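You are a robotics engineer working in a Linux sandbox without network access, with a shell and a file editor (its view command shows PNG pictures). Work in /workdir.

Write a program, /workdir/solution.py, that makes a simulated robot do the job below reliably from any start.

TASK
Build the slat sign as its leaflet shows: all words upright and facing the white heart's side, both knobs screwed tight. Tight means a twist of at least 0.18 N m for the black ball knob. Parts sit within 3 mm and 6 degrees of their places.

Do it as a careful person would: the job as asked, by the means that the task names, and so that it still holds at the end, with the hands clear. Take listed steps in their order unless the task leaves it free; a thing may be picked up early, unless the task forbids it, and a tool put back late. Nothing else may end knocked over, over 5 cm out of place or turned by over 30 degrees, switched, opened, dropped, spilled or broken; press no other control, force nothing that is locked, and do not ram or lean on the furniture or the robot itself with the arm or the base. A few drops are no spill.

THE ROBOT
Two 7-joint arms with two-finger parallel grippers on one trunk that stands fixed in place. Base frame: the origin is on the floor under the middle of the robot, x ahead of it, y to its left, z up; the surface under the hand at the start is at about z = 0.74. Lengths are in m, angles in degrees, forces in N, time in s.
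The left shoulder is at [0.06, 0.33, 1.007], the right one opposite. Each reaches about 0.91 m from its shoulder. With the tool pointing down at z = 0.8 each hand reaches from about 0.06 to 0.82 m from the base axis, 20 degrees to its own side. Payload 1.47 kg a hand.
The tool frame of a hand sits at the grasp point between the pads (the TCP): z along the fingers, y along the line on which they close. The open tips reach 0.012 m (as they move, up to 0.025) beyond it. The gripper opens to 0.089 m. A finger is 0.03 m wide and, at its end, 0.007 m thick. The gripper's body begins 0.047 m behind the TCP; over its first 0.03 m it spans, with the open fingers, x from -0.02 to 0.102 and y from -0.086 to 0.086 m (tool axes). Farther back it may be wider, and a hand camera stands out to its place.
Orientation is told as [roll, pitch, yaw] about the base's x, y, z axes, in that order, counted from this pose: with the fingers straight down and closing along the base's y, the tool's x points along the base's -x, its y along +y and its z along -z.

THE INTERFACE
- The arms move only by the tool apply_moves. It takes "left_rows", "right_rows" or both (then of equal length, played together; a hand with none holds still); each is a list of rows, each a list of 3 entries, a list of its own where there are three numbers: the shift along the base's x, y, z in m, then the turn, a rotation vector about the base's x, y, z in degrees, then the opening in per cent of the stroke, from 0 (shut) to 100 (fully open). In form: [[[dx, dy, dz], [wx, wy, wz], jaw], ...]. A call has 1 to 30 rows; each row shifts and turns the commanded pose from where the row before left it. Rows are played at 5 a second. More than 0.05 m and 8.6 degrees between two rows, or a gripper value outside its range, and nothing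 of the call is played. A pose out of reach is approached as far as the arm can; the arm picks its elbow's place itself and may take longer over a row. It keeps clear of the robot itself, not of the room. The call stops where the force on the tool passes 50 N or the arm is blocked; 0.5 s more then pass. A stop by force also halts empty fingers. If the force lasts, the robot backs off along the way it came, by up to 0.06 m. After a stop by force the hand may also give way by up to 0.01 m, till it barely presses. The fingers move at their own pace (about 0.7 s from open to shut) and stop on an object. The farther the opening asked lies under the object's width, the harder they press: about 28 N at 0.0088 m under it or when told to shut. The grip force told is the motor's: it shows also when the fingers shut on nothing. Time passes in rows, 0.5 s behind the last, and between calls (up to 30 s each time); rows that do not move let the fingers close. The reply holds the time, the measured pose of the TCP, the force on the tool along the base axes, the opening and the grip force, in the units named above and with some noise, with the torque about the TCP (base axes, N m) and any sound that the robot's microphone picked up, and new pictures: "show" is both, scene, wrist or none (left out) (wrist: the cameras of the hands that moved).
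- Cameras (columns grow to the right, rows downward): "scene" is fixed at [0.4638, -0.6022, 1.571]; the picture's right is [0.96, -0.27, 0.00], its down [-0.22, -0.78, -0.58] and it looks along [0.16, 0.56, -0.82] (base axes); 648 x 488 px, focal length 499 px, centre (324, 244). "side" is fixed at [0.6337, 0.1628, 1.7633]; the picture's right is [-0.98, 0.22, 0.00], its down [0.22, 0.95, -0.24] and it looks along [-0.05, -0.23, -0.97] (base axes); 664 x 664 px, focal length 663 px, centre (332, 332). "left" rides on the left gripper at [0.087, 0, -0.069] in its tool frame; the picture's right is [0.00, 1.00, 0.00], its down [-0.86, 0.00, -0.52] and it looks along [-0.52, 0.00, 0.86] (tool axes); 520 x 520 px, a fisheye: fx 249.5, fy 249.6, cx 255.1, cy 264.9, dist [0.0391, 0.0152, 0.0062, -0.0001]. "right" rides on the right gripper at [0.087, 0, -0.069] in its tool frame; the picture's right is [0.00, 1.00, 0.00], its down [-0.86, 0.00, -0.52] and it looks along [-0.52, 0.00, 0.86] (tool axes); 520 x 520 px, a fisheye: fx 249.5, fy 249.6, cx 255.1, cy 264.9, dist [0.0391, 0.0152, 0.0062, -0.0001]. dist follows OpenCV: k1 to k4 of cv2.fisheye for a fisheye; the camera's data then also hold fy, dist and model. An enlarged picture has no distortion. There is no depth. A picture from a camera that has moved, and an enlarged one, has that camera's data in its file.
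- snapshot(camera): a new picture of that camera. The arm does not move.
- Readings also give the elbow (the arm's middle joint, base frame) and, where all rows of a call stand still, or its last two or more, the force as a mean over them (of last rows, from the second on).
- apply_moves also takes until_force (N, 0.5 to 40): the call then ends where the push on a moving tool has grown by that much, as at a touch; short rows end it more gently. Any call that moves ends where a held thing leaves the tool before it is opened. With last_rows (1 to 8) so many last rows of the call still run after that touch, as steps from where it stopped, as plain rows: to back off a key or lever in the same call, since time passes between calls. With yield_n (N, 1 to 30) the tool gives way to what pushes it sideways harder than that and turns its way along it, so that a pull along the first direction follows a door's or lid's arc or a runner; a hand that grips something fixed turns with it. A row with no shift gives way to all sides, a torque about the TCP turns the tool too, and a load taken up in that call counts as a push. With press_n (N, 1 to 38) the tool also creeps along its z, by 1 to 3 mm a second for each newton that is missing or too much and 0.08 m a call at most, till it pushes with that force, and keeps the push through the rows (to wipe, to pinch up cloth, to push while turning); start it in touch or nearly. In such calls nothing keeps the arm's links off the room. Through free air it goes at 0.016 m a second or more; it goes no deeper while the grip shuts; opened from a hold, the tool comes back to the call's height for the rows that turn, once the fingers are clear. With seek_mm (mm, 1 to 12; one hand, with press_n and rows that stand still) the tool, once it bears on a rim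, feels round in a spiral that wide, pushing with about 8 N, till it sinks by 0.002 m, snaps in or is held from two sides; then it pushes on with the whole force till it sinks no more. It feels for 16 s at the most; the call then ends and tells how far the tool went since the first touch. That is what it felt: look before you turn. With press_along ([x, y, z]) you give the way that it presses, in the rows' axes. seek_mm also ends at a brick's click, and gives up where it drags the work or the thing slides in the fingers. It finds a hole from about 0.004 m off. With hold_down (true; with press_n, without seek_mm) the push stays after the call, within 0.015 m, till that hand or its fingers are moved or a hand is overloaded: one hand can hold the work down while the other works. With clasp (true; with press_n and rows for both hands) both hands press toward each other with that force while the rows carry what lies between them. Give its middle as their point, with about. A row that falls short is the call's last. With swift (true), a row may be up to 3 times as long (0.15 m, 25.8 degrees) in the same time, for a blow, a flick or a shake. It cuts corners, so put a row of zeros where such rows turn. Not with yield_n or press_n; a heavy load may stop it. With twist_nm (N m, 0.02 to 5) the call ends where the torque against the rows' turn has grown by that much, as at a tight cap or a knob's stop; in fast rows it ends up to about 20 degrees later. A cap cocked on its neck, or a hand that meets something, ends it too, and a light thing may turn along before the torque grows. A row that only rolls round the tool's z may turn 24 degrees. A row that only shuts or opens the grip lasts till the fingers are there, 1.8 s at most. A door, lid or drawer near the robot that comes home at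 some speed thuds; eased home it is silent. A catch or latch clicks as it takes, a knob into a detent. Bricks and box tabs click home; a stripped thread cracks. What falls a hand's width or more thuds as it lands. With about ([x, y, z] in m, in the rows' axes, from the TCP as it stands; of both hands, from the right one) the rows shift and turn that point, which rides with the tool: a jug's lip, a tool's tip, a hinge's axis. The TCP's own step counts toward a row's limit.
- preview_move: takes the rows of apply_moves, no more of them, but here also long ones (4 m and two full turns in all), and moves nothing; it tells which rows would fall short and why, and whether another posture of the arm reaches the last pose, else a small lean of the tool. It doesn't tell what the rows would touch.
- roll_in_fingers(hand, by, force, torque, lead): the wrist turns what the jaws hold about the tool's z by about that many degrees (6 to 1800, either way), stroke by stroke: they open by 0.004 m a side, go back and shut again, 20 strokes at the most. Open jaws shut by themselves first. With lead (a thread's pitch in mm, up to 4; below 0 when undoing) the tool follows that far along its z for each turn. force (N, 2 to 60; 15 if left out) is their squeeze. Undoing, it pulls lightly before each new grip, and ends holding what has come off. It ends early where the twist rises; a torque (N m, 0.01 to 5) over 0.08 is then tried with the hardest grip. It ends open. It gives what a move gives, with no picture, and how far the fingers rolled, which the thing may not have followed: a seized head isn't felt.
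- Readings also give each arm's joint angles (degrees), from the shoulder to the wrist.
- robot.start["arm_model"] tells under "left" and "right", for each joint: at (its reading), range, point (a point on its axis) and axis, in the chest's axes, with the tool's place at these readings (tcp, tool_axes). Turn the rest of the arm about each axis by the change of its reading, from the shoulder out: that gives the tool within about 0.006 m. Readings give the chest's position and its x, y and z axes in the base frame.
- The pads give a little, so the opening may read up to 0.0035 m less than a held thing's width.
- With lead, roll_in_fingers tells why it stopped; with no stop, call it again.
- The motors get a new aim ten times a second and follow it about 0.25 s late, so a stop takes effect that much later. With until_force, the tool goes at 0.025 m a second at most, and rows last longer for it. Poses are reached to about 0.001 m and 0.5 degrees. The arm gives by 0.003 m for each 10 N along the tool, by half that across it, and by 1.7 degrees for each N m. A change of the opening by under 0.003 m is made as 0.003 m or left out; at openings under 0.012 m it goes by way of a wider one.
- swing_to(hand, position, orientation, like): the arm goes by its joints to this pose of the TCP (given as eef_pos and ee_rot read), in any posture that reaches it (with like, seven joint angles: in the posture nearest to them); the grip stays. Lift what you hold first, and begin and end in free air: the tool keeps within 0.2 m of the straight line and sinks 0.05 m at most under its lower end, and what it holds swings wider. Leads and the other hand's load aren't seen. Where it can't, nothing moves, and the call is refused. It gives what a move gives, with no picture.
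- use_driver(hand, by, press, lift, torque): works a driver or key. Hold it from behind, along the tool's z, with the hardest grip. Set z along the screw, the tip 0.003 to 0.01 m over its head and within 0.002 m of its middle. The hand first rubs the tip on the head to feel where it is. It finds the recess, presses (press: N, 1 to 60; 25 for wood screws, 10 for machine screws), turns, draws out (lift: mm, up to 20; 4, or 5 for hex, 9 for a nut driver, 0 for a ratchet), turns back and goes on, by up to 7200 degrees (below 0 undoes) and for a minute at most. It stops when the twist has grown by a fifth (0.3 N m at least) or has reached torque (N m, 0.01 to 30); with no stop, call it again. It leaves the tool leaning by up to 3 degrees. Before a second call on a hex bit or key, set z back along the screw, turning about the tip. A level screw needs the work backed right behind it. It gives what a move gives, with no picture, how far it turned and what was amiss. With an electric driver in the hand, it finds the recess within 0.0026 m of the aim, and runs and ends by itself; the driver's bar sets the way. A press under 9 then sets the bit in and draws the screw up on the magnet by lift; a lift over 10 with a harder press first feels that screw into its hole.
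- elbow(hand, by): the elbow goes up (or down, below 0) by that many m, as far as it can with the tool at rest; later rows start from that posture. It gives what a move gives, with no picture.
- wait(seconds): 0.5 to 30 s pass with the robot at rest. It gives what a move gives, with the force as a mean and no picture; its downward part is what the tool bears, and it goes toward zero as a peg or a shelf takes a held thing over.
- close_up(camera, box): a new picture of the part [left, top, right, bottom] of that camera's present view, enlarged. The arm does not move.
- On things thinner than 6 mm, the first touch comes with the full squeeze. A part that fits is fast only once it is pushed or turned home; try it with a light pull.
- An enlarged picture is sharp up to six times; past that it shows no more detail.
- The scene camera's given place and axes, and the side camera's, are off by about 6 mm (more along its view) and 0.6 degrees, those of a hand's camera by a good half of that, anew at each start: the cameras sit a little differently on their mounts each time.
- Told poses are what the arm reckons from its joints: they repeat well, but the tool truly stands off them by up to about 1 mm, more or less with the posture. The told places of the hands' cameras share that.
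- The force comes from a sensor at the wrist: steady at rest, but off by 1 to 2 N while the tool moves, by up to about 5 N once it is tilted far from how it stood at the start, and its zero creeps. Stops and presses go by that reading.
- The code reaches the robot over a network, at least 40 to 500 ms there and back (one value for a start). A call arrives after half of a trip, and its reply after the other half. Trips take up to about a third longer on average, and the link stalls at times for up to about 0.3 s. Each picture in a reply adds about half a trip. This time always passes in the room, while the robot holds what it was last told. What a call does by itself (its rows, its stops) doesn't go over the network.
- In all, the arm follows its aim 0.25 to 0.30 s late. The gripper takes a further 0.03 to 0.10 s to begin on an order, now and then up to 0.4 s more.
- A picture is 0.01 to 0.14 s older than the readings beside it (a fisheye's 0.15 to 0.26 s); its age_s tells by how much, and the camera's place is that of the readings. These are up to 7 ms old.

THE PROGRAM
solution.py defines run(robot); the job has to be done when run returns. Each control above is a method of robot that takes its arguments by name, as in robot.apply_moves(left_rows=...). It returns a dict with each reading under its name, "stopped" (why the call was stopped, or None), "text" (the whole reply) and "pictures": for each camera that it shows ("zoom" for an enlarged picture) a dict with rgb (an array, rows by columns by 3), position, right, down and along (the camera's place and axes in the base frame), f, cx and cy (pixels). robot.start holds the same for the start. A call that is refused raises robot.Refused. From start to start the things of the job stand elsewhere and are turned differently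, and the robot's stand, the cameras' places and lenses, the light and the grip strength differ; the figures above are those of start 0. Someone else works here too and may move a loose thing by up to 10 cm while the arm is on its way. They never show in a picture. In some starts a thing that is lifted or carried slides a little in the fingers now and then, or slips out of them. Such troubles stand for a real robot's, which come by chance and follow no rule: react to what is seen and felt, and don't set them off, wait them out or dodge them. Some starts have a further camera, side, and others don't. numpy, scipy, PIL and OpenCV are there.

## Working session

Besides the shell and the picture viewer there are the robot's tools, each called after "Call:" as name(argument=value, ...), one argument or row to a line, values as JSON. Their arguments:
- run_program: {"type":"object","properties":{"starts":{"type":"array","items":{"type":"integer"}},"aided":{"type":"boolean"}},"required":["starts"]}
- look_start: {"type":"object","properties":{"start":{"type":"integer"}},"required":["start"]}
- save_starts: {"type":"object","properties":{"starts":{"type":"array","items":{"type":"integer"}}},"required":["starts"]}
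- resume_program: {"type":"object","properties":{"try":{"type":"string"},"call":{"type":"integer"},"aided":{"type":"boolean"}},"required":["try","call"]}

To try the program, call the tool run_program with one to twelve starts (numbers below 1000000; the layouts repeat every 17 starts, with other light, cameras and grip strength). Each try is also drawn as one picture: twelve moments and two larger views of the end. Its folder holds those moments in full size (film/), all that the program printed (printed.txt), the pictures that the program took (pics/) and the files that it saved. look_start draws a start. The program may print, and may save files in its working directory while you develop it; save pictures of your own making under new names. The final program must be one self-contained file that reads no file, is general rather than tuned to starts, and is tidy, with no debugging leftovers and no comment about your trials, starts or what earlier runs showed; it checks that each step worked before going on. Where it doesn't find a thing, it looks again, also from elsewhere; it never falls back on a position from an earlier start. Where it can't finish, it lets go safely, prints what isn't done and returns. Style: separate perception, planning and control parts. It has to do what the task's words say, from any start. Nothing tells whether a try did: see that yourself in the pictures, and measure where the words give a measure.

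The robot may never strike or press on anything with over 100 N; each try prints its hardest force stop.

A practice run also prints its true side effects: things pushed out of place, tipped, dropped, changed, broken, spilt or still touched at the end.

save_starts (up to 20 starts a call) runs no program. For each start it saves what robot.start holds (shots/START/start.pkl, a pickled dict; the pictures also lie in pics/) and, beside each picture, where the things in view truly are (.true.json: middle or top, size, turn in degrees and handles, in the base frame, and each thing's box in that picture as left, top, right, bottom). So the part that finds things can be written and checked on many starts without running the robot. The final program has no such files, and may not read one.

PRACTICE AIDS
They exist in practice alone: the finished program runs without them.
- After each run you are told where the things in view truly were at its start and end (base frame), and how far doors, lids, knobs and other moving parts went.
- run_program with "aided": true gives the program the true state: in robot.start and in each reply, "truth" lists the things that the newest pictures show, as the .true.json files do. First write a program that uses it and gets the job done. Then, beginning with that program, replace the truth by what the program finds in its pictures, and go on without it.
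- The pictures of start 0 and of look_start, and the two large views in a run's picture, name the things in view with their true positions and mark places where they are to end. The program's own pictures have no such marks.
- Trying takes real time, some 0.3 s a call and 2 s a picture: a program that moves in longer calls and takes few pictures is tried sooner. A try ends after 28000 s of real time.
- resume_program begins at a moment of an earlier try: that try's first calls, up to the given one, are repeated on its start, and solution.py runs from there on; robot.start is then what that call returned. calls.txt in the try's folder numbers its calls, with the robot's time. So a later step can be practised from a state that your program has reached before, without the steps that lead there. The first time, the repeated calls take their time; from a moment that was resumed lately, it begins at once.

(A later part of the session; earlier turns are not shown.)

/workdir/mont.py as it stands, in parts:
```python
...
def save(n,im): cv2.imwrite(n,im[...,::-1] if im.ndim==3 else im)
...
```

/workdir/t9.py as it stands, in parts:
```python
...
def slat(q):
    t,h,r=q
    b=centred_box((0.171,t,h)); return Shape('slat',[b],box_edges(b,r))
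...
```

```bash
cd /workdir; python3 s.py '042*' | cut -c1-260; echo; grep -h -A3 "swing refused" runs/042*/out.txt | cut -c1-420
```

```text
##### 042_start115
foot@45 firstpost@129 15.0 secondpos@198 15.0 brownslat@263 15.3 greenslat@340 15.2 whiteslat@421 15.3 blackslat@499 word matches [0.01 0.   0.02 0.  ]
   via black slat left [1. 0. 0.] [0.59 0.07]
swing refused swing_to was refused: it found no way there; nothing moved [ -4.7 -52.1  -1.3 159.   40.9  58.   83.7] [ 36.  -6.  -2. 133.  63.  -4. -61.] [ 571.5   83.8 1048.5][143.5 -38.4  74.7]
   via black slat left [0. 0. 1.] [0.48 0.1 ]
15.1 rail@677 20.9 firstknob@747 0.1 5.0 secondkno@1078 -1.3 3.4 The sign is built and both knobs are tight.
##### 042_start132
foot@45 firstpost@127 15.2 secondpos@195 swing refused swing_to was refused: it found no way there; nothing moved [ 29.3  37.6   1.3  41.7  14.2 101.8  87.5] [  20.   16.   -0.   78.   -9.   74. -142.] [ 638.2 -155.6 1107.4][ 23.1 163.5  -3.
15.8 brownslat@275 15.0 greenslat@354 14.7 whiteslat@439 14.8 blackslat@514 word matches [0.04 0.   0.06 0.  ]
   via black slat left [1. 0. 0.] [0.62 0.07]
swing refused swing_to was refused: it found no way there; nothing moved [ -3.2 -53.2  -1.7 159.8  40.2  56.5  85. ] [ 32.  -1.  -0. 127.  66.  -2. -65.] [ 598.4   84.1 1048.2][143.5 -38.4  74.7]
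 exam #298 black slat [617.1 79.8 855.6] y-51.1 T91.7 ch 25.7mm 4.6deg o0.45 d0.35 f0.15 
Setback: the black slat isn't where it was.
blackslat@631    via black slat left [1. 0. 0.] [0.59 0.07]
   via black slat left [0. 0. 1.] [0.48 0.1 ]
15.6 rail@818 21.0 firstknob@888 -1.1 3.8 secondkno@1206 -1.1 3.9 The sign is built and both knobs are tight.
##### 042_start166
foot@42 firstpost@122 15.7 secondpos@188 15.0 brownslat@252 15.4 greenslat@327    #211 t370 apply l  [713.5 139.2 873.9 STOP stopped in row 4 (left hand): the held thing left the tool; the commanded pose is now the measured one 
Setback: the left hand didn't get there: stopped in row 4 (left hand): the held thing left the tool; the commanded pose is now the measured one.
greenslat@422 15.6 whiteslat@511 14.7 blackslat@588 word matches [0.04 0.   0.03 0.  ]
   via black slat left [1. 0. 0.] [0.59 0.07]
swing refused swing_to was refused: it found no way there; nothing moved [ -3.5 -52.2  -2.1 159.4  40.6  56.7  84. ] [ 36.  -6.  -2. 132.  63.  -4. -61.] [ 571.5   83.3 1048.3][143.5 -38.4  74.7]
   via black slat left [0. 0. 1.] [0.48 0.1 ]
15.1 rail@766 20.7 firstknob@833 0.7 5.5 secondkno@1146 0.0 5.2 The sign is built and both knobs are tight.
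##### 042_start173
foot@45 firstpost@127 15.0 secondpos@191 15.5 brownslat@260 14.8 greenslat@332    via green slat left [1. 0. 0.] [0.43 0.06]
   via green slat left [0. 0. 1.] [0.43 0.06]
15.1 whiteslat@513 15.2 blackslat@592 15.3 rail@666 20.7 firstknob@734 -0.3 4.5 secondkno@1040 -0.1 4.8 The sign is built and both knobs are tight.
##### 042_start183
foot@46 firstpost@131 15.0 secondpos@199 14.7 brownslat@274 15.5 greenslat@352 15.6 whiteslat@433 15.0 blackslat@514 word matches [0.03 0.   0.02 0.  ]
   via black slat left [1. 0. 0.] [0.62 0.07]
swing refused swing_to was refused: it found no way there; nothing moved [ -3.4 -52.   -1.9 159.3  40.6  56.4  84. ] [ 32.  -1.  -0. 127.  66.  -2. -65.] [ 601.    82.8 1048. ][143.5 -38.4  74.7]
   via black slat left [0. 0. 1.] [0.51 0.07]
15.3 rail@692 20.6 firstknob@766 -0.6 4.4 secondkno@1082 -0.7 4.1 The sign is built and both knobs are tight.
##### 042_start190
foot@43 firstpost@128 15.1 secondpos@193 15.5 brownslat@260 15.0 greenslat@333    via green slat right [1. 0. 0.] [0.43 0.06]
   via green slat left [0. 0. 1.] [0.43 0.06]
14.8 whiteslat@515 14.5 blackslat@594 15.2 rail@668 21.1 firstknob@740 0.3 5.1 secondkno@1045 0.2 5.0 The sign is built and both knobs are tight.
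##### 042_start200
foot@41 firstpost@122 14.7 secondpos@188  exam #113 second post [598.3 62.9 825.7] y-55.5 T0.0 ch 0.9mm 2.1deg o0.60 d0.52 f0.99 
swing refused swing_to was refused: it found no way there; nothing moved [ 28.8  38.    2.1  41.1  14.1 102.1  87.4] [  20.   16.   -0.   78.   -9.   74. -142.] [ 638.2 -153.5 1107.4][ 22.9 163.5  -3.
14.9 brownslat@264 15.2 greenslat@338 15.3 whiteslat@418 15.0 blackslat@495 word matches [0.02 0.   0.04 0.  ]
   via black slat left [1. 0. 0.] [0.59 0.07]
swing refused swing_to was refused: it found no way there; nothing moved [ -3.4 -52.8  -1.7 159.7  40.6  56.4  84.3] [ 36.  -6.  -1. 132.  64.  -4. -61.] [ 571.9   83.9 1048.4][143.5 -38.4  74.7]
   #285 t535 apply l  [ 445.2  187.  103 STOP stopped in row 11 (left hand): the held thing left the tool; the commanded pose is now the measured one heard: thud
Setback: the left hand didn't get there: stopped in row 11 (left hand): the held thing left the tool; the commanded pose is now the measured one.
blackslat@583    via black slat left [1. 0. 0.] [0.59 0.07]
   via black slat left [0. 0. 1.] [0.48 0.1 ]
15.0 rail@762 21.7 firstknob@828 -0.5 4.0 secondkno@1138 -1.3 3.5 The sign is built and both knobs are tight.
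##### 042_start1084
foot@51 firstpost@139 4.2 14.6 secondpos@225 2.9 3.0 15.2 brownslat@317 15.0 greenslat@401 14.6 whiteslat@489 14.7 blackslat@573 word matches [0.01 0.   0.05 0.  ]
   via black slat left [1. 0. 0.] [0.59 0.07]
swing refused swing_to was refused: it found no way there; nothing moved [ -3.6 -52.3  -2.  159.2  40.5  57.1  84. ] [ 36.  -5.  -2. 132.  63.  -4. -60.] [ 571.3   81.9 1048.4][143.5 -38.4  74.7]
   via black slat left [0. 0. 1.] [0.48 0.1 ]
15.0 rail@766 21.0 firstknob@843 -0.9 4.1 secondkno@1262 -0.4 4.3 The sign is built and both knobs are tight.
##### 042_start1118
foot@45    #53 t106 apply r  [628.6 -72.  955.8] STOP stopped in row 10 (right hand): the held thing left the tool; the commanded pose is now the measured one 
Setback: the right hand didn't get there: stopped in row 10 (right hand): the held thing left the tool; the commanded pose is now the measured one.
foot@158 firstpost@236 15.3 secondpos@308 swing refused swing_to was refused: it found no way there; nothing moved [ 29.4  37.6   1.   41.8  14.7 101.7  87.3] [  21.   16.   -0.   78.   -9.   74. -143.] [ 634.3 -141.6 1107.4][ 19.7 163.9  -2.
15.2 brownslat@387 15.3 greenslat@460 15.7 whiteslat@535    #302 t577 swing l  [ 487.1  300.9 102 STOP stopped (left hand): the held thing left the tool; the commanded pose is now the measured one heard: thud
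Setback: the left hand didn't get there: stopped (left hand): the held thing left the tool; the commanded pose is now the measured one.
whiteslat@626 15.2 blackslat@716 word matches [0.02 0.   0.04 0.  ]
   via black slat left [1. 0. 0.] [0.59 0.07]
swing refused swing_to was refused: it found no way there; nothing moved [ -3.3 -52.7  -1.9 159.6  40.5  56.5  83.9] [ 36.  -6.  -2. 133.  63.  -4. -60.] [ 570.7   83.1 1048.5][143.5 -38.4  74.7]
   via black slat left [0. 0. 1.] [0.48 0.1 ]
 exam #428 black slat [477.7 102.5 764. ] y-29.9 T1.2 ch 5.0mm 1.1deg o0.44 d0.37 f0.45 
Setback: the black slat isn't where it was.
blackslat@879 14.7 rail@968 21.2 firstknob@1041 -0.6 4.5 secondkno@1356 -1.2 3.6 The sign is built and both knobs are tight.

swing refused swing_to was refused: it found no way there; nothing moved [ -3.6 -52.3  -2.  159.2  40.5  57.1  84. ] [ 36.  -5.  -2. 132.  63.  -4. -60.] [ 571.3   81.9 1048.4][143.5 -38.4  74.7]
   #296 t622 apply l  [ 571.2   82.1 1047.4] [0.0, 54.9, 150.0] F[1.1, 1.2, -1.0] M-0.17 w32.1  
   #297 t625 apply l  [570.4  81.5 850.6] [0.2, 55.0, 150.2] F[0.9, 0.8, -0.2] M-0.14 w32.1  
      evidence [0.88 0.91 0.91] 0.91
--
swing refused swing_to was refused: it found no way there; nothing moved [ 29.4  37.6   1.   41.8  14.7 101.7  87.3] [  21.   16.   -0.   78.   -9.   74. -143.] [ 634.3 -141.6 1107.4][ 19.7 163.9  -2.6]
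   #181 t353 apply r  [ 622.  -117.4 1109.3] [7.3, -9.1, -45.9] F[0.4, 0.6, -0.3] M-0.03 w25.9  
   #182 t355 apply r  [ 632.9 -142.3 1107.4] [0.1, -15.1, -14.0] F[0.3, 0.8, -0.1] M-0.04 w25.9  
   #183 t356 apply r  [ 632.9 -142.2 1107.4] [0.2, -15.0, -14.0] F[0.4, 0.7, -0.2] M-0.04 w25.9  
--
swing refused swing_to was refused: it found no way there; nothing moved [ -3.3 -52.7  -1.9 159.6  40.5  56.5  83.9] [ 36.  -6.  -2. 133.  63.  -4. -60.] [ 570.7   83.1 1048.5][143.5 -38.4  74.7]
   #392 t762 apply l  [ 571.    83.5 1047.9] [-0.2, 54.9, 150.0] F[-0.2, 0.1, -0.8] M0.02 w31.8  
   #393 t765 apply l  [570.8  83.6 852.1] [-0.1, 54.9, 150.1] F[0.2, 0.1, -0.5] M0.0 w31.8  
      evidence [0.8  0.86 0.92] 0.93
--
swing refused swing_to was refused: it found no way there; nothing moved [ -4.7 -52.1  -1.3 159.   40.9  58.   83.7] [ 36.  -6.  -2. 133.  63.  -4. -61.] [ 571.5   83.8 1048.5][143.5 -38.4  74.7]
   #283 t546 apply l  [ 572.7   84.7 1047.9] [-0.2, 55.0, 150.0] F[-1.2, -0.3, 0.4] M0.09 w31.9  
   #284 t550 apply l  [571.7  84.7 851.8] [0.0, 55.0, 150.2] F[-0.7, 0.3, -0.1] M0.01 w31.9  
      evidence [0.44 0.7  0.87] 0.88
--
swing refused swing_to was refused: it found no way there; nothing moved [ 29.3  37.6   1.3  41.7  14.2 101.8  87.5] [  20.   16.   -0.   78.   -9.   74. -142.] [ 638.2 -155.6 1107.4][ 23.1 163.5  -3. ]
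   #129 t243 apply r  [ 625.4 -128.7 1108.2] [7.3, -9.1, -48.0] F[-0.1, -0.2, 0.1] M0.0 w25.9  
   #130 t245 apply r  [ 636.1 -154.3 1107. ] [-0.1, -14.9, -16.3] F[-0.4, -0.1, -0.1] M0.01 w25.9  
   #131 t247 apply r  [ 636.  -154.2 1107. ] [-0.1, -14.9, -15.9] F[-0.3, -0.2, -0.3] M0.01 w25.9  
--
swing refused swing_to was refused: it found no way there; nothing moved [ -3.2 -53.2  -1.7 159.8  40.2  56.5  85. ] [ 32.  -1.  -0. 127.  66.  -2. -65.] [ 598.4   84.1 1048.2][143.5 -38.4  74.7]
   #284 t560 apply l  [ 598.8   85.2 1047.7] [-0.1, 55.0, 150.0] F[0.5, 0.4, -1.0] M-0.1 w31.8  
   #285 t563 apply l  [599.2  84.9 852.5] [0.0, 55.2, 150.1] F[0.4, -0.2, -0.7] M-0.03 w31.8  
      evidence [0.76 0.9  0.88] 0.91
--
swing refused swing_to was refused: it found no way there; nothing moved [ -3.5 -52.2  -2.1 159.4  40.6  56.7  84. ] [ 36.  -6.  -2. 132.  63.  -4. -61.] [ 571.5   83.3 1048.3][143.5 -38.4  74.7]
   #344 t635 apply l  [ 572.3   83.  1047.9] [-0.3, 55.2, 149.9] F[0.1, 0.7, -0.8] M-0.06 w32.0  
   #345 t639 apply l  [571.8  82.6 851.3] [-0.1, 55.1, 149.9] F[0.3, 0.3, -0.2] M-0.04 w32.0  
      evidence [0.65 0.9  0.91] 0.91
--
swing refused swing_to was refused: it found no way there; nothing moved [ -3.4 -52.   -1.9 159.3  40.6  56.4  84. ] [ 32.  -1.  -0. 127.  66.  -2. -65.] [ 601.    82.8 1048. ][143.5 -38.4  74.7]
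   #283 t561 apply l  [ 600.8   83.4 1048.9] [0.0, 55.1, 150.1] F[0.6, -0.2, -0.1] M0.03 w32.0  
   #284 t564 apply l  [600.1  84.1 851.7] [0.1, 55.1, 150.2] F[0.3, -0.4, 0.1] M0.06 w32.0  
      evidence [0.72 0.8  0.84] 0.85
--
swing refused swing_to was refused: it found no way there; nothing moved [ 28.8  38.    2.1  41.1  14.1 102.1  87.4] [  20.   16.   -0.   78.   -9.   74. -142.] [ 638.2 -153.5 1107.4][ 22.9 163.5  -3. ]
   #129 t233 apply r  [ 626.4 -127.9 1109.1] [7.5, -9.0, -48.1] F[0.7, 0.0, 0.2] M-0.01 w25.9  
   #130 t234 apply r  [ 637.1 -154.1 1107.7] [0.0, -15.0, -16.1] F[1.4, 0.0, 0.7] M-0.02 w25.9  
   #131 t236 apply r  [ 637.1 -153.9 1107.2] [0.0, -14.9, -16.1] F[0.9, 0.2, 0.8] M-0.01 w25.9  
--
swing refused swing_to was refused: it found no way there; nothing moved [ -3.4 -52.8  -1.7 159.7  40.6  56.4  84.3] [ 36.  -6.  -1. 132.  64.  -4. -61.] [ 571.9   83.9 1048.4][143.5 -38.4  74.7]
   #285 t535 apply l  [ 445.2  187.  1034.7] [47.5, -7.6, -128.6] F[-1.1, 0.6, -1.0] M0.04 w0.0 STOP stopped in row 11 (left hand): the held thing left the tool; the commanded pose is now the measured one heard: thud
Setback: the left hand didn't get there: stopped in row 11 (left hand): the held thing left the tool; the commanded pose is now the measured one.
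   #286 t536 apply l  [ 445.1  187.1 1034.7] [47.5, -7.6, -128.5] F[-0.8, 0.3, -0.7] M0.04 w0.0  
```

```bash
cd /workdir && awk '$2>118 && $2<400' runs/038_start166/calls.txt | grep -v snapshot | awk '{printf "%s:%s:%s ", $1,$2,substr($4,1,5)}'; echo; ls runs/038_start166/pics | grep zoom | grep png | head -60 | tr '\n' ' '; python3 - <<'EOF'
import json,glob,numpy as np
for f in sorted(glob.glob('/workdir/runs/038_start166/pics/*zoom*.json'))[4:42]:
    j=json.load(open(f)); print(f[-16:], np.round(j['position'],3), np.round(j['along'],2))
EOF
```

```text
62:118.5:apply 63:120.1:swing 64:121.5:apply 65:121.7:close 66:124.1:swing 67:125.6:apply 68:125.7:close 69:128.6:swing 70:130.1:apply 71:130.2:close 72:132.7:swing 73:134.2:apply 74:134.3:close 75:138.1:swing 76:141.2:swing 77:143.5:apply 78:143.6:close 79:146.2:swing 80:148.4:apply 81:148.5:close 82:151.0:swing 83:153.3:apply 84:153.4:close 85:154.3:apply 86:157.2:apply 87:158.4:apply 88:159.7:apply 89:162.8:apply 90:164.3:apply 91:165.7:apply 92:167.2:apply 93:168.2:apply 94:171.4:swing 95:174.8:swing 96:176.7:apply 99:180.7:apply 102:184.7:apply 105:188.7:apply 108:193.1:apply 111:196.1:apply 114:200.5:apply 117:204.5:apply 120:208.5:apply 123:212.5:apply 126:243.8:swing 127:248.6:swing 128:250.0:apply 129:250.1:close 130:252.3:swing 131:253.8:apply 132:253.9:close 133:256.9:swing 134:259.1:apply 135:259.2:close 136:261.7:swing 137:264.0:apply 138:264.1:close 139:265.9:swing 140:268.0:apply 141:268.1:close 142:269.1:apply 143:271.9:apply 144:273.4:apply 145:274.6:apply 146:277.7:apply 147:279.2:apply 148:281.5:swing 149:284.9:apply 150:291.6:apply 151:295.6:apply 152:296.9:apply 153:298.7:apply 154:300.0:apply 155:304.8:swing 156:307.9:swing 157:309.8:apply 160:313.8:apply 163:317.8:apply 166:321.8:apply 169:326.2:apply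 172:329.2:apply 175:333.6:apply 178:337.6:apply 181:341.6:apply 184:345.6:apply 187:376.2:swing 188:382.8:swing 189:384.2:apply 190:384.3:close 191:391.1:swing 192:392.5:apply 193:392.6:close 194:396.4:swing 195:398.6:swing 
009_zoom.png 010_zoom.png 041_zoom.png 042_zoom.png 048_zoom.png 052_zoom.png 056_zoom.png 066_zoom.png 077_zoom.png 081_zoom.png 084_zoom.png 088_zoom.png 093_zoom.png 096_zoom.png 100_zoom.png 151_zoom.png 154_zoom.png 158_zoom.png 161_zoom.png 164_zoom.png 219_zoom.png 222_zoom.png 227_zoom.png 230_zoom.png 233_zoom.png 242_zoom.png 243_zoom.png 246_zoom.png 257_zoom.png 260_zoom.png 263_zoom.png 267_zoom.png 270_zoom.png 273_zoom.png 276_zoom.png 285_zoom.png 286_zoom.png 289_zoom.png 299_zoom.png 302_zoom.png 306_zoom.png 309_zoom.png 314_zoom.png 317_zoom.png 320_zoom.png 328_zoom.png 329_zoom.png 333_zoom.png 343_zoom.png 346_zoom.png 351_zoom.png 354_zoom.png 357_zoom.png 360_zoom.png 363_zoom.png 411_zoom.png 414_zoom.png 417_zoom.png 420_zoom.png 423_zoom.png cs/048_zoom.json [ 0.525 -0.205  1.09 ] [ 0.51 -0.07 -0.86]
cs/052_zoom.json [0.666 0.095 1.09 ] [-0.35 -0.38 -0.86]
cs/056_zoom.json [ 0.713 -0.095  0.901] [-0.5   0.14 -0.86]
cs/066_zoom.json [ 0.652 -0.074  0.882] [-0.5   0.14 -0.86]
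cs/077_zoom.json [0.674 0.083 1.09 ] [-0.48 -0.19 -0.85]
cs/081_zoom.json [ 0.465 -0.186  1.09 ] [-0.41  0.31 -0.86]
cs/084_zoom.json [0.705 0.043 1.105] [-0.49 -0.17 -0.86]
cs/088_zoom.json [0.434 0.022 1.145] [ 0.12 -0.5  -0.86]
cs/093_zoom.json [0.616 0.111 1.09 ] [-0.5  -0.12 -0.86]
cs/096_zoom.json [ 0.523 -0.216  1.09 ] [-0.5   0.14 -0.86]
cs/100_zoom.json [ 0.65  -0.009  0.999] [-0.3   0.42 -0.86]
cs/151_zoom.json [0.691 0.204 1.144] [-0.28 -0.44 -0.85]
cs/154_zoom.json [ 0.509 -0.083  1.144] [-0.44  0.28 -0.86]
cs/158_zoom.json [ 0.523 -0.215  1.089] [-0.36  0.37 -0.85]
cs/161_zoom.json [0.616 0.112 1.089] [-0.49  0.14 -0.86]
cs/164_zoom.json [0.638 0.007 1.02 ] [-0.16  0.23 -0.96]
cs/219_zoom.json [0.49  0.227 1.144] [ 0.32 -0.4  -0.86]
cs/222_zoom.json [ 0.364 -0.088  1.144] [ 0.48 -0.19 -0.85]
cs/227_zoom.json [ 0.523 -0.213  1.09 ] [-0.5   0.14 -0.86]
cs/230_zoom.json [0.616 0.113 1.09 ] [-0.5   0.14 -0.86]
cs/233_zoom.json [0.513 0.072 1.   ] [-0.52 -0.   -0.86]
cs/242_zoom.json [ 0.528 -0.141  1.177] [ 0.5  -0.14 -0.86]
cs/243_zoom.json [ 0.528 -0.141  1.177] [ 0.5  -0.14 -0.86]
cs/246_zoom.json [ 0.577 -0.055  1.011] [ 0.5  -0.13 -0.86]
cs/257_zoom.json [0.543 0.118 1.156] [ 0.08 -0.51 -0.85]
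cs/260_zoom.json [ 0.523 -0.214  1.157] [ 0.5  -0.14 -0.86]
cs/263_zoom.json [ 0.428 -0.466  1.145] [ 0.5   0.15 -0.85]
cs/267_zoom.json [ 0.662 -0.219  1.146] [ 0.15 -0.5  -0.86]
cs/270_zoom.json [0.544 0.118 1.157] [ 0.08 -0.51 -0.86]
cs/273_zoom.json [ 0.522 -0.214  1.157] [ 0.5  -0.15 -0.85]
cs/276_zoom.json [ 0.513 -0.423  1.   ] [ 0.18  0.48 -0.86]
cs/285_zoom.json [ 0.48  -0.018  1.176] [-0.14 -0.5  -0.85]
cs/286_zoom.json [ 0.48  -0.018  1.176] [-0.14 -0.5  -0.85]
cs/289_zoom.json [0.502 0.058 1.013] [-0.14 -0.49 -0.86]
cs/299_zoom.json [0.617 0.113 1.158] [-0.37 -0.36 -0.86]
cs/302_zoom.json [ 0.522 -0.214  1.158] [-0.5   0.15 -0.86]
cs/306_zoom.json [0.388 0.171 1.085] [-0.15 -0.5  -0.86]
cs/309_zoom.json [0.714 0.074 1.084] [-0.37 -0.36 -0.86]
```

```bash
cd /workdir && grep -n "black slat" runs/042_start132/out.txt | cut -c1-150 | head -24; echo;  grep -n "black slat" runs/042_start1118/out.txt | cut -c1-150 | head -30
```

```text
32:  found #38 black slat [368.2 269.  747.1] y-69.3 T104.8 ch 0.0mm 0.0deg o0.99 d0.83 f0.88 
329:== black slat t 514.1 real 628
335:  exam #275 black slat [368.  269.4 748. ] y110.6 T77.6 ch 1.0mm 180.0deg o0.94 d0.70 f0.99 
336:   via black slat left [1. 0. 0.] [0.62 0.07]
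339:  refit #278 black slat [368.4 268.1 748. ] y110.5 T77.6 ch 1.4mm 0.1deg o0.95 d0.93 f0.97 
350:  held #286 black slat [622.   71.4 871.7] y80.2 T89.8 ch 3.3mm 0.2deg o0.86 d0.91 f0.97 
363:  exam #298 black slat [617.1  79.8 855.6] y-51.1 T91.7 ch 25.7mm 4.6deg o0.45 d0.35 f0.15 
364:Setback: the black slat isn't where it was.
389:  found #330 black slat [537.2 123.  757.8] y-29.8 T87.6 ch 0.0mm 0.0deg o0.95 d0.82 f0.66 
392:== black slat t 631.6 real 765
399:  exam #337 black slat [537.4 122.9 759.3] y-29.6 T91.5 ch 1.5mm 179.2deg o0.89 d0.71 f0.77 
400:   via black slat left [1. 0. 0.] [0.59 0.07]
403:  refit #340 black slat [537.  122.5 759.3] y-29.8 T91.5 ch 0.6mm 0.2deg o0.95 d0.76 f0.83 
413:  held #348 black slat [592.8  70.1 874.7] y115.5 T90.3 ch 0.7mm 0.5deg o0.83 d0.83 f0.90 
426:  exam #359 black slat [594.6  73.7 831.3] y13.3 T90.0 ch 4.0mm 0.8deg o0.87 d0.74 f0.87 
427:   via black slat left [0. 0. 1.] [0.48 0.1 ]
430:  refit #362 black slat [594.9  76.1 831.3] y12.8 T90.0 ch 2.3mm 0.5deg o0.88 d0.68 f0.99 
440:  held #370 black slat [477.8 101.5 801.1] y150.3 T0.3 ch 5.2mm 0.4deg o0.79 d0.84 f1.00 
453:  exam #381 black slat [482.2 102.9 765.5] y149.7 T0.0 ch 2.2mm 0.3deg o0.93 d0.68 f0.89 
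464:  refit #391 black slat [483.5 101.8 765.5] y149.5 T0.0 ch 1.7mm 0.2deg o0.93 d0.79 f1.00 
475:  held #400 black slat [ 546.4 -129.2 1000.4] y-16.2 T0.3 ch 1.4mm 0.2deg o0.74 d0.68 f1.00 
480:  held #403 black slat [568.9 -51.1 941.1] y-16.3 T0.2 ch 0.2mm 0.2deg o0.71 d0.68 f1.00 
498:  seat #416 black slat [568.6 -52.1 882.6] y-16.1 T0.1 ch 0.3mm 0.1deg o0.97 d0.62 f0.93 
499:   seated black slat 0.3 0.1 0.93

32:  found #38 black slat [368.7 268.4 746.7] y-69.5 T105.7 ch 0.0mm 0.0deg o0.99 d0.84 f0.84 
84:  found #88 black slat [368.6 268.8 746.7] y-69.5 T106.4 ch 0.0mm 0.0deg o0.97 d0.84 f0.85 
383:  found #337 black slat [368.6 268.4 746.5] y-69.5 T104.9 ch 0.0mm 0.0deg o0.99 d0.83 f0.84 
439:== black slat t 716.5 real 868
445:  exam #383 black slat [368.6 268.5 747.6] y110.4 T77.5 ch 1.2mm 180.0deg o0.96 d0.77 f0.99 
446:   via black slat left [1. 0. 0.] [0.59 0.07]
449:  refit #386 black slat [369.5 268.8 747.6] y110.5 T77.5 ch 1.0mm 0.1deg o0.94 d0.93 f0.95 
460:  held #394 black slat [592.7  70.2 874. ] y18.6 T89.7 ch 0.6mm 0.5deg o0.92 d0.93 f0.96 
474:  exam #406 black slat [592.7  71.2 834.1] y-110.7 T90.0 ch 1.1mm 179.9deg o0.98 d0.89 f0.83 
475:   via black slat left [0. 0. 1.] [0.48 0.1 ]
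478:  refit #409 black slat [592.3  69.5 834.1] y-110.5 T90.0 ch 1.7mm 0.2deg o0.92 d0.87 f1.00 
488:  held #417 black slat [481.   99.5 808. ] y-29.8 T0.1 ch 3.0mm 0.1deg o0.64 d0.72 f0.70 
500:  exam #428 black slat [477.7 102.5 764. ] y-29.9 T1.2 ch 5.0mm 1.1deg o0.44 d0.37 f0.45 
501:Setback: the black slat isn't where it was.
526:  found #460 black slat [559.9  55.4 764.2] y-29.9 T0.2 ch 0.0mm 0.2deg o0.99 d0.77 f0.93 
529:== black slat t 879.2 real 1023
536:  exam #467 black slat [559.9  55.6 765.3] y-30.1 T0.0 ch 1.1mm 0.2deg o0.94 d0.65 f0.93 
546:  refit #476 black slat [559.9  55.1 765.3] y-30.0 T0.0 ch 0.5mm 0.1deg o0.95 d0.93 f1.00 
557:  held #485 black slat [ 580.1   35.5 1000.8] y-13.8 T0.2 ch 0.8mm 0.0deg o0.79 d0.87 f1.00 
562:  held #488 black slat [560.4 -41.4 942.3] y-13.7 T0.2 ch 0.0mm 0.0deg o0.80 d0.83 f1.00 
579:  seat #500 black slat [560.9 -41.6 883.5] y-13.9 T0.0 ch 0.1mm 0.0deg o0.97 d0.74 f0.86 
580:   seated black slat -0.1 0.0 0.89
```

```bash
cd /workdir && sed -n 336,364p runs/042_start132/out.txt | cut -c1-230; echo; sed -n 400,427p runs/042_start132/out.txt | cut -c1-230; grep -c "via .*slat.*\[-\?1\. " runs/0[234]*/out.txt | grep -v ":0" | awk -F: '{s+=$2} END {print s}'
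```

```text
   via black slat left [1. 0. 0.] [0.62 0.07]
   #276 t540 swing l  [ 357.9  243.4 1014.9] [15.9, -38.8, -78.7] F[-0.2, 0.0, -0.2] M-0.04 w88.9  
   #277 t543 apply l  [357.7 244.  833.9] [15.8, -38.4, -78.4] F[0.3, 0.0, -0.2] M-0.07 w43.7  
  refit #278 black slat [368.4 268.1 748. ] y110.5 T77.6 ch 1.4mm 0.1deg o0.95 d0.93 f0.97 
   #279 t545 apply l  [361.  242.7 824.7] [15.8, -38.5, -78.3] F[0.1, -0.1, -0.1] M-0.05 w43.7  
   #280 t548 apply l {'until_force': 6} [370.2 247.1 775.2] [15.9, -38.4, -78.3] F[0.1, -0.1, 0.0] M-0.05 w43.7  
   #281 t549 apply l  [370.1 247.1 775.3] [15.9, -38.4, -78.3] F[0.0, -0.1, -0.2] M-0.05 w31.8  
      grip 28.6
   #282 t550 apply l  [370.  247.2 795.2] [15.8, -38.4, -78.3] F[0.4, 0.0, -0.6] M-0.09 w31.8  
   #283 t553 apply l  [ 369.7  247.3 1027. ] [15.8, -38.3, -78.3] F[0.3, 0.0, -0.7] M-0.08 w31.8  
swing refused swing_to was refused: it found no way there; nothing moved [ -3.2 -53.2  -1.7 159.8  40.2  56.5  85. ] [ 32.  -1.  -0. 127.  66.  -2. -65.] [ 598.4   84.1 1048.2][143.5 -38.4  74.7]
   #284 t560 apply l  [ 598.8   85.2 1047.7] [-0.1, 55.0, 150.0] F[0.5, 0.4, -1.0] M-0.1 w31.8  
   #285 t563 apply l  [599.2  84.9 852.5] [0.0, 55.2, 150.1] F[0.4, -0.2, -0.7] M-0.03 w31.8  
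      evidence [0.76 0.9  0.88] 0.91
  held #286 black slat [622.   71.4 871.7] y80.2 T89.8 ch 3.3mm 0.2deg o0.86 d0.91 f0.97 
      in hand [-3.2 -0.7  0.4][ 0.1  0.1 -0.1]
   #287 t567 apply l {'until_force': 6} [598.9  85.9 821. ] [0.0, 55.2, 150.1] F[0.2, -0.1, -0.7] M-0.04 w31.8  
      home [-0.9 -1.2  0. ]
   #288 t568 apply l  [598.4  84.6 821. ] [0.0, 55.2, 150.1] F[0.2, -0.1, -0.8] M-0.04 w31.8  
   #289 t571 apply l {'until_force': 3} [599.   85.8 812.3] [0.0, 55.2, 150.1] F[0.3, -0.1, -0.1] M-0.02 w31.8 STOP stopped in row 11 (left hand): the force on the tool changed by as much as was asked; the commanded pose now lies 
   #290 t572 apply l  [599.   85.8 812.3] [0.0, 55.2, 150.1] F[0.3, -0.2, -0.4] M-0.03 w44.1  
   #291 t574 apply l  [599.3  85.8 872.2] [0.0, 55.2, 150.0] F[0.4, 0.0, -0.6] M-0.06 w44.1  
   #292 t576 apply l  [ 599.    86.2 1011.6] [0.0, 55.1, 150.1] F[0.4, 0.1, -0.4] M-0.08 w44.1  
   #293 t579 swing l  [ 450.5  155.4 1081.9] [-0.2, 0.3, 90.9] F[0.3, 0.0, -0.2] M0.01 w44.1  
   #294 t581 apply l  [ 450.6  155.3 1081.4] [-0.1, 0.0, 90.9] F[0.2, 0.2, 0.1] M0.0 w88.9  
   #296 t583 swing l  [ 667.1  177.3 1081. ] [0.0, -0.2, 146.0] F[0.3, 0.2, 0.1] M0.0 w88.9  
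   #297 t585 apply l  [ 666.8  177.  1081.4] [0.0, -0.1, 145.9] F[0.3, 0.5, 0.1] M0.01 w88.9  
  exam #298 black slat [617.1  79.8 855.6] y-51.1 T91.7 ch 25.7mm 4.6deg o0.45 d0.35 f0.15 
Setback: the black slat isn't where it was.

   via black slat left [1. 0. 0.] [0.59 0.07]
   #338 t668 swing l  [ 514.5  134.  1014.1] [2.0, -39.1, 149.3] F[0.5, 0.3, -0.2] M0.02 w88.9  
   #339 t672 apply l  [542.2 123.2 845.4] [2.1, -39.0, 149.1] F[0.6, 0.4, 0.1] M0.04 w43.7  
  refit #340 black slat [537.  122.5 759.3] y-29.8 T91.5 ch 0.6mm 0.2deg o0.95 d0.76 f0.83 
   #341 t673 apply l  [542.2 122.  835.1] [2.1, -39.0, 149.1] F[0.8, 0.5, 0.0] M0.06 w43.7  
   #342 t676 apply l {'until_force': 6} [541.  120.8 784.9] [2.1, -39.1, 149.1] F[0.9, 0.6, -0.1] M0.07 w43.7  
   #343 t677 apply l  [541.1 120.9 785. ] [2.1, -39.0, 149.1] F[0.7, 0.7, 0.2] M0.07 w31.8  
      grip 28.9
   #344 t679 apply l  [541.5 121.1 805.9] [2.1, -38.9, 149.1] F[0.7, 0.4, -0.1] M0.03 w31.8  
   #345 t682 apply l  [ 513.6  132.9 1021.3] [2.1, -39.1, 149.2] F[0.7, 0.4, -0.8] M0.04 w31.8  
   #346 t685 swing l  [ 570.2   84.2 1072.8] [-0.3, 55.1, 149.5] F[0.6, 0.0, -0.9] M-0.06 w31.8  
   #347 t689 apply l  [570.6  83.8 877. ] [-0.1, 55.1, 149.9] F[0.4, 0.0, -0.8] M-0.06 w31.8  
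      evidence [0.7  0.71 0.81] 0.83
  held #348 black slat [592.8  70.1 874.7] y115.5 T90.3 ch 0.7mm 0.5deg o0.83 d0.83 f0.90 
      in hand [ 0.1  0.4 -0.6][ 0.2 -0.3 -0.3]
   #349 t693 apply l {'until_force': 6} [570.5  84.6 842.5] [-0.5, 54.7, 149.5] F[0.5, -0.1, -0.6] M-0.06 w31.8  
      home [0.2 0.  0. ]
   #350 t695 apply l {'until_force': 3} [570.7  84.6 836.3] [-0.5, 54.8, 149.6] F[0.6, -0.3, -0.1] M-0.07 w31.8 STOP stopped in row 10 (left hand): the force on the tool changed by as much as was asked; the commanded pose now lies
   #351 t697 apply l  [570.7  84.6 836.3] [-0.5, 54.8, 149.6] F[0.6, -0.1, -0.6] M-0.06 w44.1  
   #352 t698 apply l  [570.8  84.7 895.9] [-0.4, 54.8, 149.6] F[0.3, 0.0, -0.6] M-0.07 w44.1  
   #353 t700 apply l  [ 569.9   83.3 1011.1] [-0.4, 54.7, 149.6] F[0.4, 0.0, -0.6] M-0.09 w44.1  
   #354 t703 swing l  [ 673.3  194.4 1084.2] [0.0, 0.0, 146.5] F[0.5, 0.2, -0.4] M-0.01 w44.1  
   #355 t705 apply l  [ 673.3  194.4 1083.8] [0.0, 0.0, 146.4] F[0.7, 0.2, -0.4] M0.0 w88.9  
   #357 t708 swing l  [ 421.2  154.4 1084.3] [-0.3, 0.2, 91.1] F[0.6, -0.2, -0.4] M-0.01 w88.9  
   #358 t709 apply l  [ 421.5  154.5 1084. ] [-0.2, 0.1, 91.2] F[0.6, 0.0, -0.2] M-0.01 w88.9  
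word matches [0.05 0.22 0.02 0.75]
  exam #359 black slat [594.6  73.7 831.3] y13.3 T90.0 ch 4.0mm 0.8deg o0.87 d0.74 f0.87 
   via black slat left [0. 0. 1.] [0.48 0.1 ]
24
```

```bash
cd /workdir && python3 - <<'EOF'
from PIL import Image
ns=['084','088','100','151','154','164','219','233']
W=Image.new('RGB',(4*380,2*380))
for i,n in enumerate(ns):
    W.paste(Image.open(f'runs/038_start166/pics/{n}_zoom.png').resize((380,380)),(i%4*380,i//4*380))
W.save('/tmp/v.png')
EOF
```

```text
(no output)
```

View /tmp/v.png

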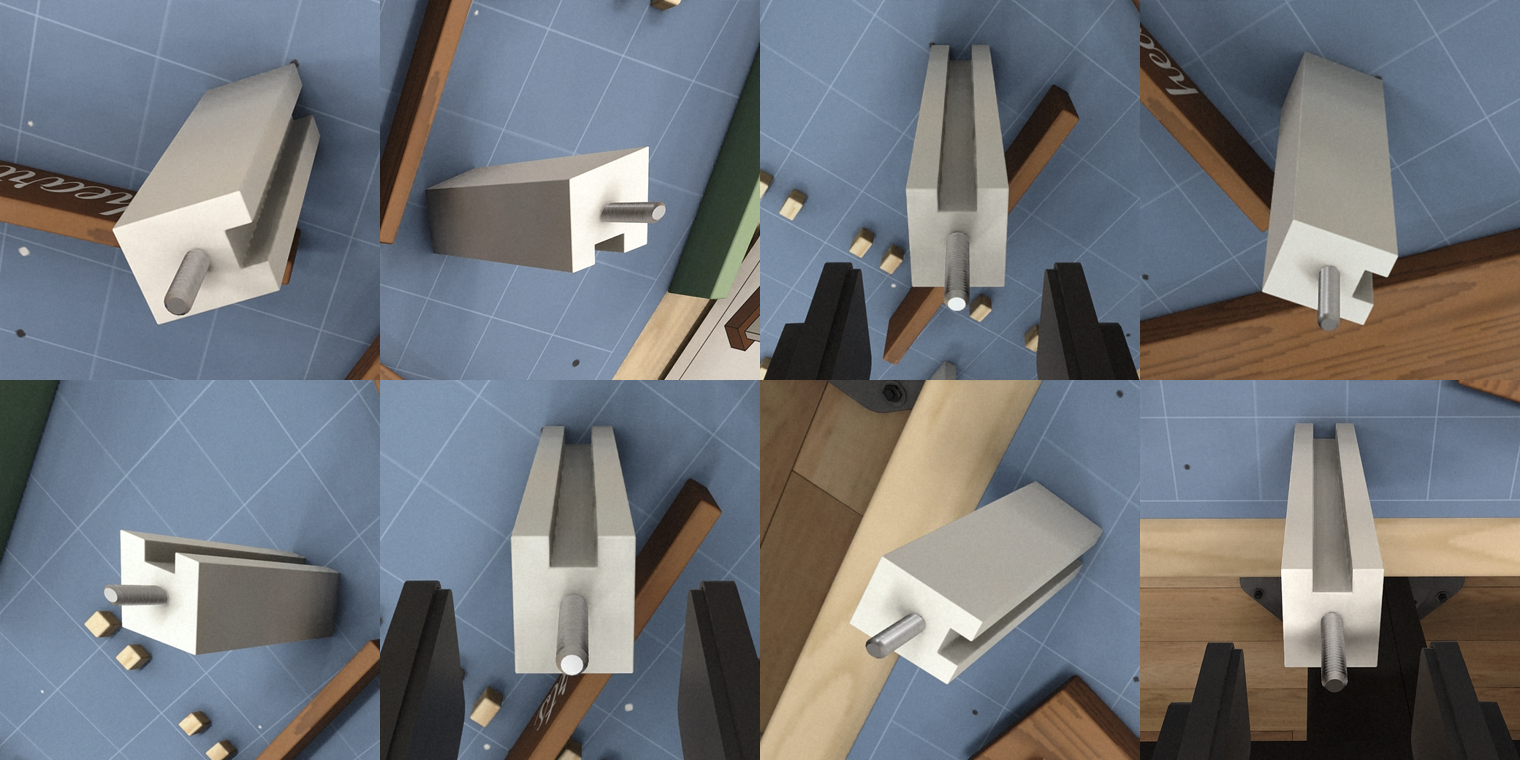

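```bash
cd /workdir && cat t30.py; cat dev.py; cat picviews.py; cat src/f_scene.py
```

```text
from dev import *
from multiprocessing import Pool
FO=pickle.load(open('found.pkl','rb'))
def one(seed):
    R=np.random.default_rng(seed); k=list(FO)[seed%len(FO)]; out=f'== {seed} ({k}) '
    S=Scene(); S.board,S.leaflet,PP=FO[k]
    for p,P in zip(S.parts,PP): p.pose=P
    for p in S.parts*2:
        for _ in range(20):
            c=p.middle; P=shifted(turned(p.pose,EZ*R.uniform(-180,180),c),np.r_[R.uniform(-.07,.07,2),0])
            pts=apply(P,p.shape.surface)
            others=Obstacles([s for s in S.solids(p) if s[1] is not BOARD.boxes[0]])
            if np.all(np.abs(apply(inverse(S.board),pts)[:,:2])<BOARD.size[:2]/2+0.015) and others.crowding(pts,0.012)<np.inf and R.random()<.7:
                p.pose=P; break
    Pl=Planner(S,ARMS)
    if Pl.site_strain(S.foot.pose):
        t0=time.time(); t=Pl.better_site(); out+=f'strain {Pl.site_strain(S.foot.pose):.3f} move foot {t and np.round(pose_gap(t.place,S.foot.pose),2)} {time.time()-t0:.0f}s '
        if t: S.foot.pose=t.place
    for part in S.posts+S.slats+[S.rail]+S.knobs:
        for i in range(6):
            if part.shape is KNOB and part.pose[2,2]<0.999: part.pose=pose(part.middle,axes_zx(part.pose[:3,2],-EZ))
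            t0=time.time(); t=Pl.next_transfer(part,0); dt=time.time()-t0
            if t is None: out+=f'\n  NONE {part.name} {part.middle.round(2)} T{angle_between(part.pose[:3,2],EZ):.0f} {dt:.0f}s '; break
            if t.seat is not None:
                if t.grasp.cost>.55 and part.shape in(SLAT,RAIL): out+=f'{part.name[:5]}:{t.grasp.cost:.1f} '
                part.seat=t.seat; break
            out+=f'via({t.part.name}{"" if t.part is part else " CLEAR"},{dt:.0f}s) '; t.part.pose=t.place
        else: out+=f'\n  LOOP {part.name} '
        if part.seat is None: part.seat=seats_of(part,S)[0]
        part.pose=S.foot.pose@part.seat
    return out
if __name__=='__main__':
    for o in Pool(2).imap_unordered(one,eval(sys.argv[1])): print(o,flush=True)
import glob,sys,time
for _f in sorted(glob.glob('/workdir/src/*.py'))+['/workdir/trace.py']: exec(compile(open(_f).read(),_f,'exec'))
from mont import *
_S=pickle.load(open('/workdir/shots/0/start.pkl','rb')); ARMS={h:Arm(_S['arm_model'][h],pose(_S['chest position'])) for h in HANDS}
def mkview(p,cal=None):
    arm=np.concatenate([ARMS[h].links(np.array(p['state'][h+'_joint angles'])) for h in HANDS])
    v=View(p,p['state'][p['cam']+'_grip_width'],Calibration() if cal is None else Calibration(*cal[p['cam']][:4]),arm); v.tag=p['tag']; return v
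def draw(v,shape,place,solids=(),sc=1,im=None):
    im=cv2.resize((255*(v.rgb/255)**0.7).astype(np.uint8),None,fx=sc,fy=sc) if im is None else im; sp=visible_edges(shape,place,v,solids)
    for u,o in zip(v.project(sp[0]),sp[3]): cv2.circle(im,tuple(np.round(((u+.5)*sc-.5)*8).astype(int)),8,(255,0,0) if o else (0,255,0),-1,cv2.LINE_AA,3)
    return im
def stream(fn):
    with open(fn,'rb') as f:
        while True:
            try: yield pickle.load(f)
            except EOFError: return
def loadviews(d,ns=None):
    V={}
    for p in stream(f'/workdir/runs/{d}/views.pkl'):
        if ns is not None and p['n'] not in ns: continue
        p['rgb']=cv2.imdecode(p.pop('jpg'),1); v=View(p,p['opening'],Calibration(*p['cal']),p['arm']); v.n=p['n']; v.truth=p['truth']; v.p=p; V[v.n]=v
    return V
def shape_of(n): return dict(foot=FOOT,post=POST,slat=SLAT,rail=RAIL,knob=KNOB)[n.split()[-1]]
from dev import *
import json
def picview(d,n,cal=None,opening=0.089):
    f=glob.glob(f'runs/{d}/pics/{n:03d}_*.png')[0]; p=json.load(open(f[:-3]+'json')); p['rgb']=cv2.imread(f)[...,::-1]
    return View(p,opening,cal or Calibration())
def piccal(d):
    F=[(int(f.split('/')[-1][:3]),f.split('_')[-1][:-4]) for f in sorted(glob.glob(f'runs/{d}/pics/0*.png'))]
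    Z=[n for n,k in F if k=='zoom'][:4]; out={}; V={}
    for h,z in (('left',Z[2:]),('right',Z[:2])):
        V[h]=[picview(d,n) for n,k in F if k==h and 2<n<46][-10:]
        out[h]=calibrate(V[h],[v.tool.copy() for v in V[h]],[picview(d,n) for n in z])[0]
    return out,V
# ======================================================================================
# Perception: what is known of the table
# ======================================================================================

FOUND = 0.5  # the least quality of a fit that is believed


class Scene:
    def __init__(self):
        self.board = self.leaflet = None
        self.foot = Part("foot", FOOT, "brown")
        self.posts = [Part(f"{which} post", POST, "white") for which in ("first", "second")]
        self.slats = [Part(f"{colour} slat", SLAT, colour) for colour in WORDS]
        self.rail = Part("rail", RAIL, "brown")
        self.knobs = [Part(f"{which} knob", KNOB, "black") for which in ("first", "second")]
        self.parts = [self.foot, *self.posts, self.rail, *self.slats, *self.knobs]  # the larger ones first

    @property
    def built(self):
        return [part for part in self.parts if part.seat is not None]

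    @property
    def loose(self):
        return [part for part in self.parts if part.seat is None and part is not self.foot]

    def solids(self, *without):
        """The board, the leaflet and the parts, each as poses with boxes."""
        fixed = [(self.leaflet, EASEL)] + [(self.board, box) for box in BOARD.boxes]
        return fixed + [solid for part in self.parts if part.pose is not None and part not in without
                        for solid in part.solids]

    def sign_corners(self):
        return np.concatenate([apply(part.pose, part.shape.corners) for part in [self.foot] + self.built])

    def put_sign(self, place):
        self.foot.pose = place
        for part in self.built:
            part.pose = place @ part.seat

    def find_furniture(self, views, board_z):
        self.leaflet = find_leaflet(views, board_z - BOARD_THICKNESS)
        self.board = find_board(views, board_z)

    def find_sign(self, votes, views, taken):
        """Finds the foot, under whatever is built on it."""
        foot = self.foot
        if self.built:
            starts = [foot.pose] + [min(place, place @ HALF_TURN, key=lambda way: pose_gap(way, foot.pose)[1])
                                    for _, place in votes.candidates(FOOT, foot.colour, taken)[:6]]
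            fits = [fit_edges(FOOT, foot.colour, start, nearest_views(views, start[:3, 3], 8), LEVEL_MOVE, 0.01,
                              [(start @ part.seat, part.shape.boxes[0]) for part in self.built], finest=0.002)
                    for start in starts]
            fit = max(fits, key=lambda other: other.quality)
        else:
            fit = find_part(foot, votes, views, taken)
        trace_fit("found", foot, fit)  #DEV
        if fit.quality < FOUND:
            raise Setback("the foot isn't in sight")
        self.put_sign(fit.pose)

    def find_parts(self, views):
        """Finds the sign and all loose parts anew."""
        votes = Votes(views, self.board)
        taken = [(self.leaflet, EASEL + [[-0.008], [0.008]]), (self.board, BOARD.boxes[0] - EZ * 0.003)]
        self.find_sign(votes, views, taken)
        taken += [solid for part in [self.foot] + self.built for solid in part.solids]
        for part in self.loose:
            fit = find_part(part, votes, views, taken)
            part.pose = levelled(part.shape, fit.pose, 0.004) if fit.quality > FOUND else None
            trace_fit("found", part, fit)  #DEV
            if part.pose is not None:
                taken += part.solids

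    def refit(self, part, views, moves, reach):
        fit = fit_edges(part.shape, part.colour, part.pose, views, moves, reach, self.solids(part))
        trace_fit("refit", part, fit)  #DEV
        return fit

    def refit_sign(self, views):
        """Measures the foot, and how the posts stand on it within their play."""
        fit = self.refit(self.foot, views, LEVEL_MOVE, 0.008)
        if fit.quality < FOUND:
            raise Setback("the foot isn't where it was")
        self.put_sign(fit.pose)
        if not self.built:
            self.foot.pose, _ = orient_foot(self.foot, views, ())
        for post in self.posts:
            if post.seat is not None:
                fit = self.refit(post, views, ANY_MOVE, 0.004)
                standing = shifted(fit.pose, EZ * (post.pose[2, 3] - fit.pose[2, 3]))
                if fit.quality > FOUND and pose_gap(standing, post.pose)[0] < 0.004:
                    post.pose = standing

    def sign_shows(self, view):
        """Whether a view shows the sign where it is thought to be."""
        parts = [part for part in [self.foot] + self.built if part.shape is not SLAT]
        fits = [fit_edges(part.shape, part.colour, part.pose, [view], SHIFT, 0.003, self.solids(part), finest=0.0015)
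                for part in parts]
        print("   shows", [fit.evidence for fit in fits])  #DEV
        return sum(fit.evidence for fit in fits) >= 0

    def is_reversed(self, slat, views):
        """Whether the views show a slat's word upside down or on its back."""
        place, sure = orient_slat(slat, views, self.solids(slat))
        return sure and pose_gap(place, slat.pose)[1] > 90

    def fit_over_seat(self, part, views):
        """The best fit of a part in its seat, or stuck on the way down to it."""
        seat, solids = self.foot.pose @ part.seat, self.solids(part)
        travel = POST_TOP + 0.016 - part.seat[2, 3] if part.shape is SLAT else 0.02
        moves = {KNOB: SHIFT, SLAT: (2, 4)}.get(part.shape, ANY_MOVE)
        fits = [fit_edges(part.shape, part.colour, shifted(seat, EZ * height), views, moves, 0.005,
                          solids, self.foot.pose[:3, :3]) for height in np.arange(0, travel, 0.008)]

        def merit(fit):
            legible = part.shape is SLAT and word_match(part.colour, fit.pose, views, solids) > LEGIBLE
            return fit.quality * fit.detail * (1.2 if fit is fits[0] else 1) + legible

        trace_fit("seat", part, max(fits, key=merit))  #DEV
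        return max(fits, key=merit)
```

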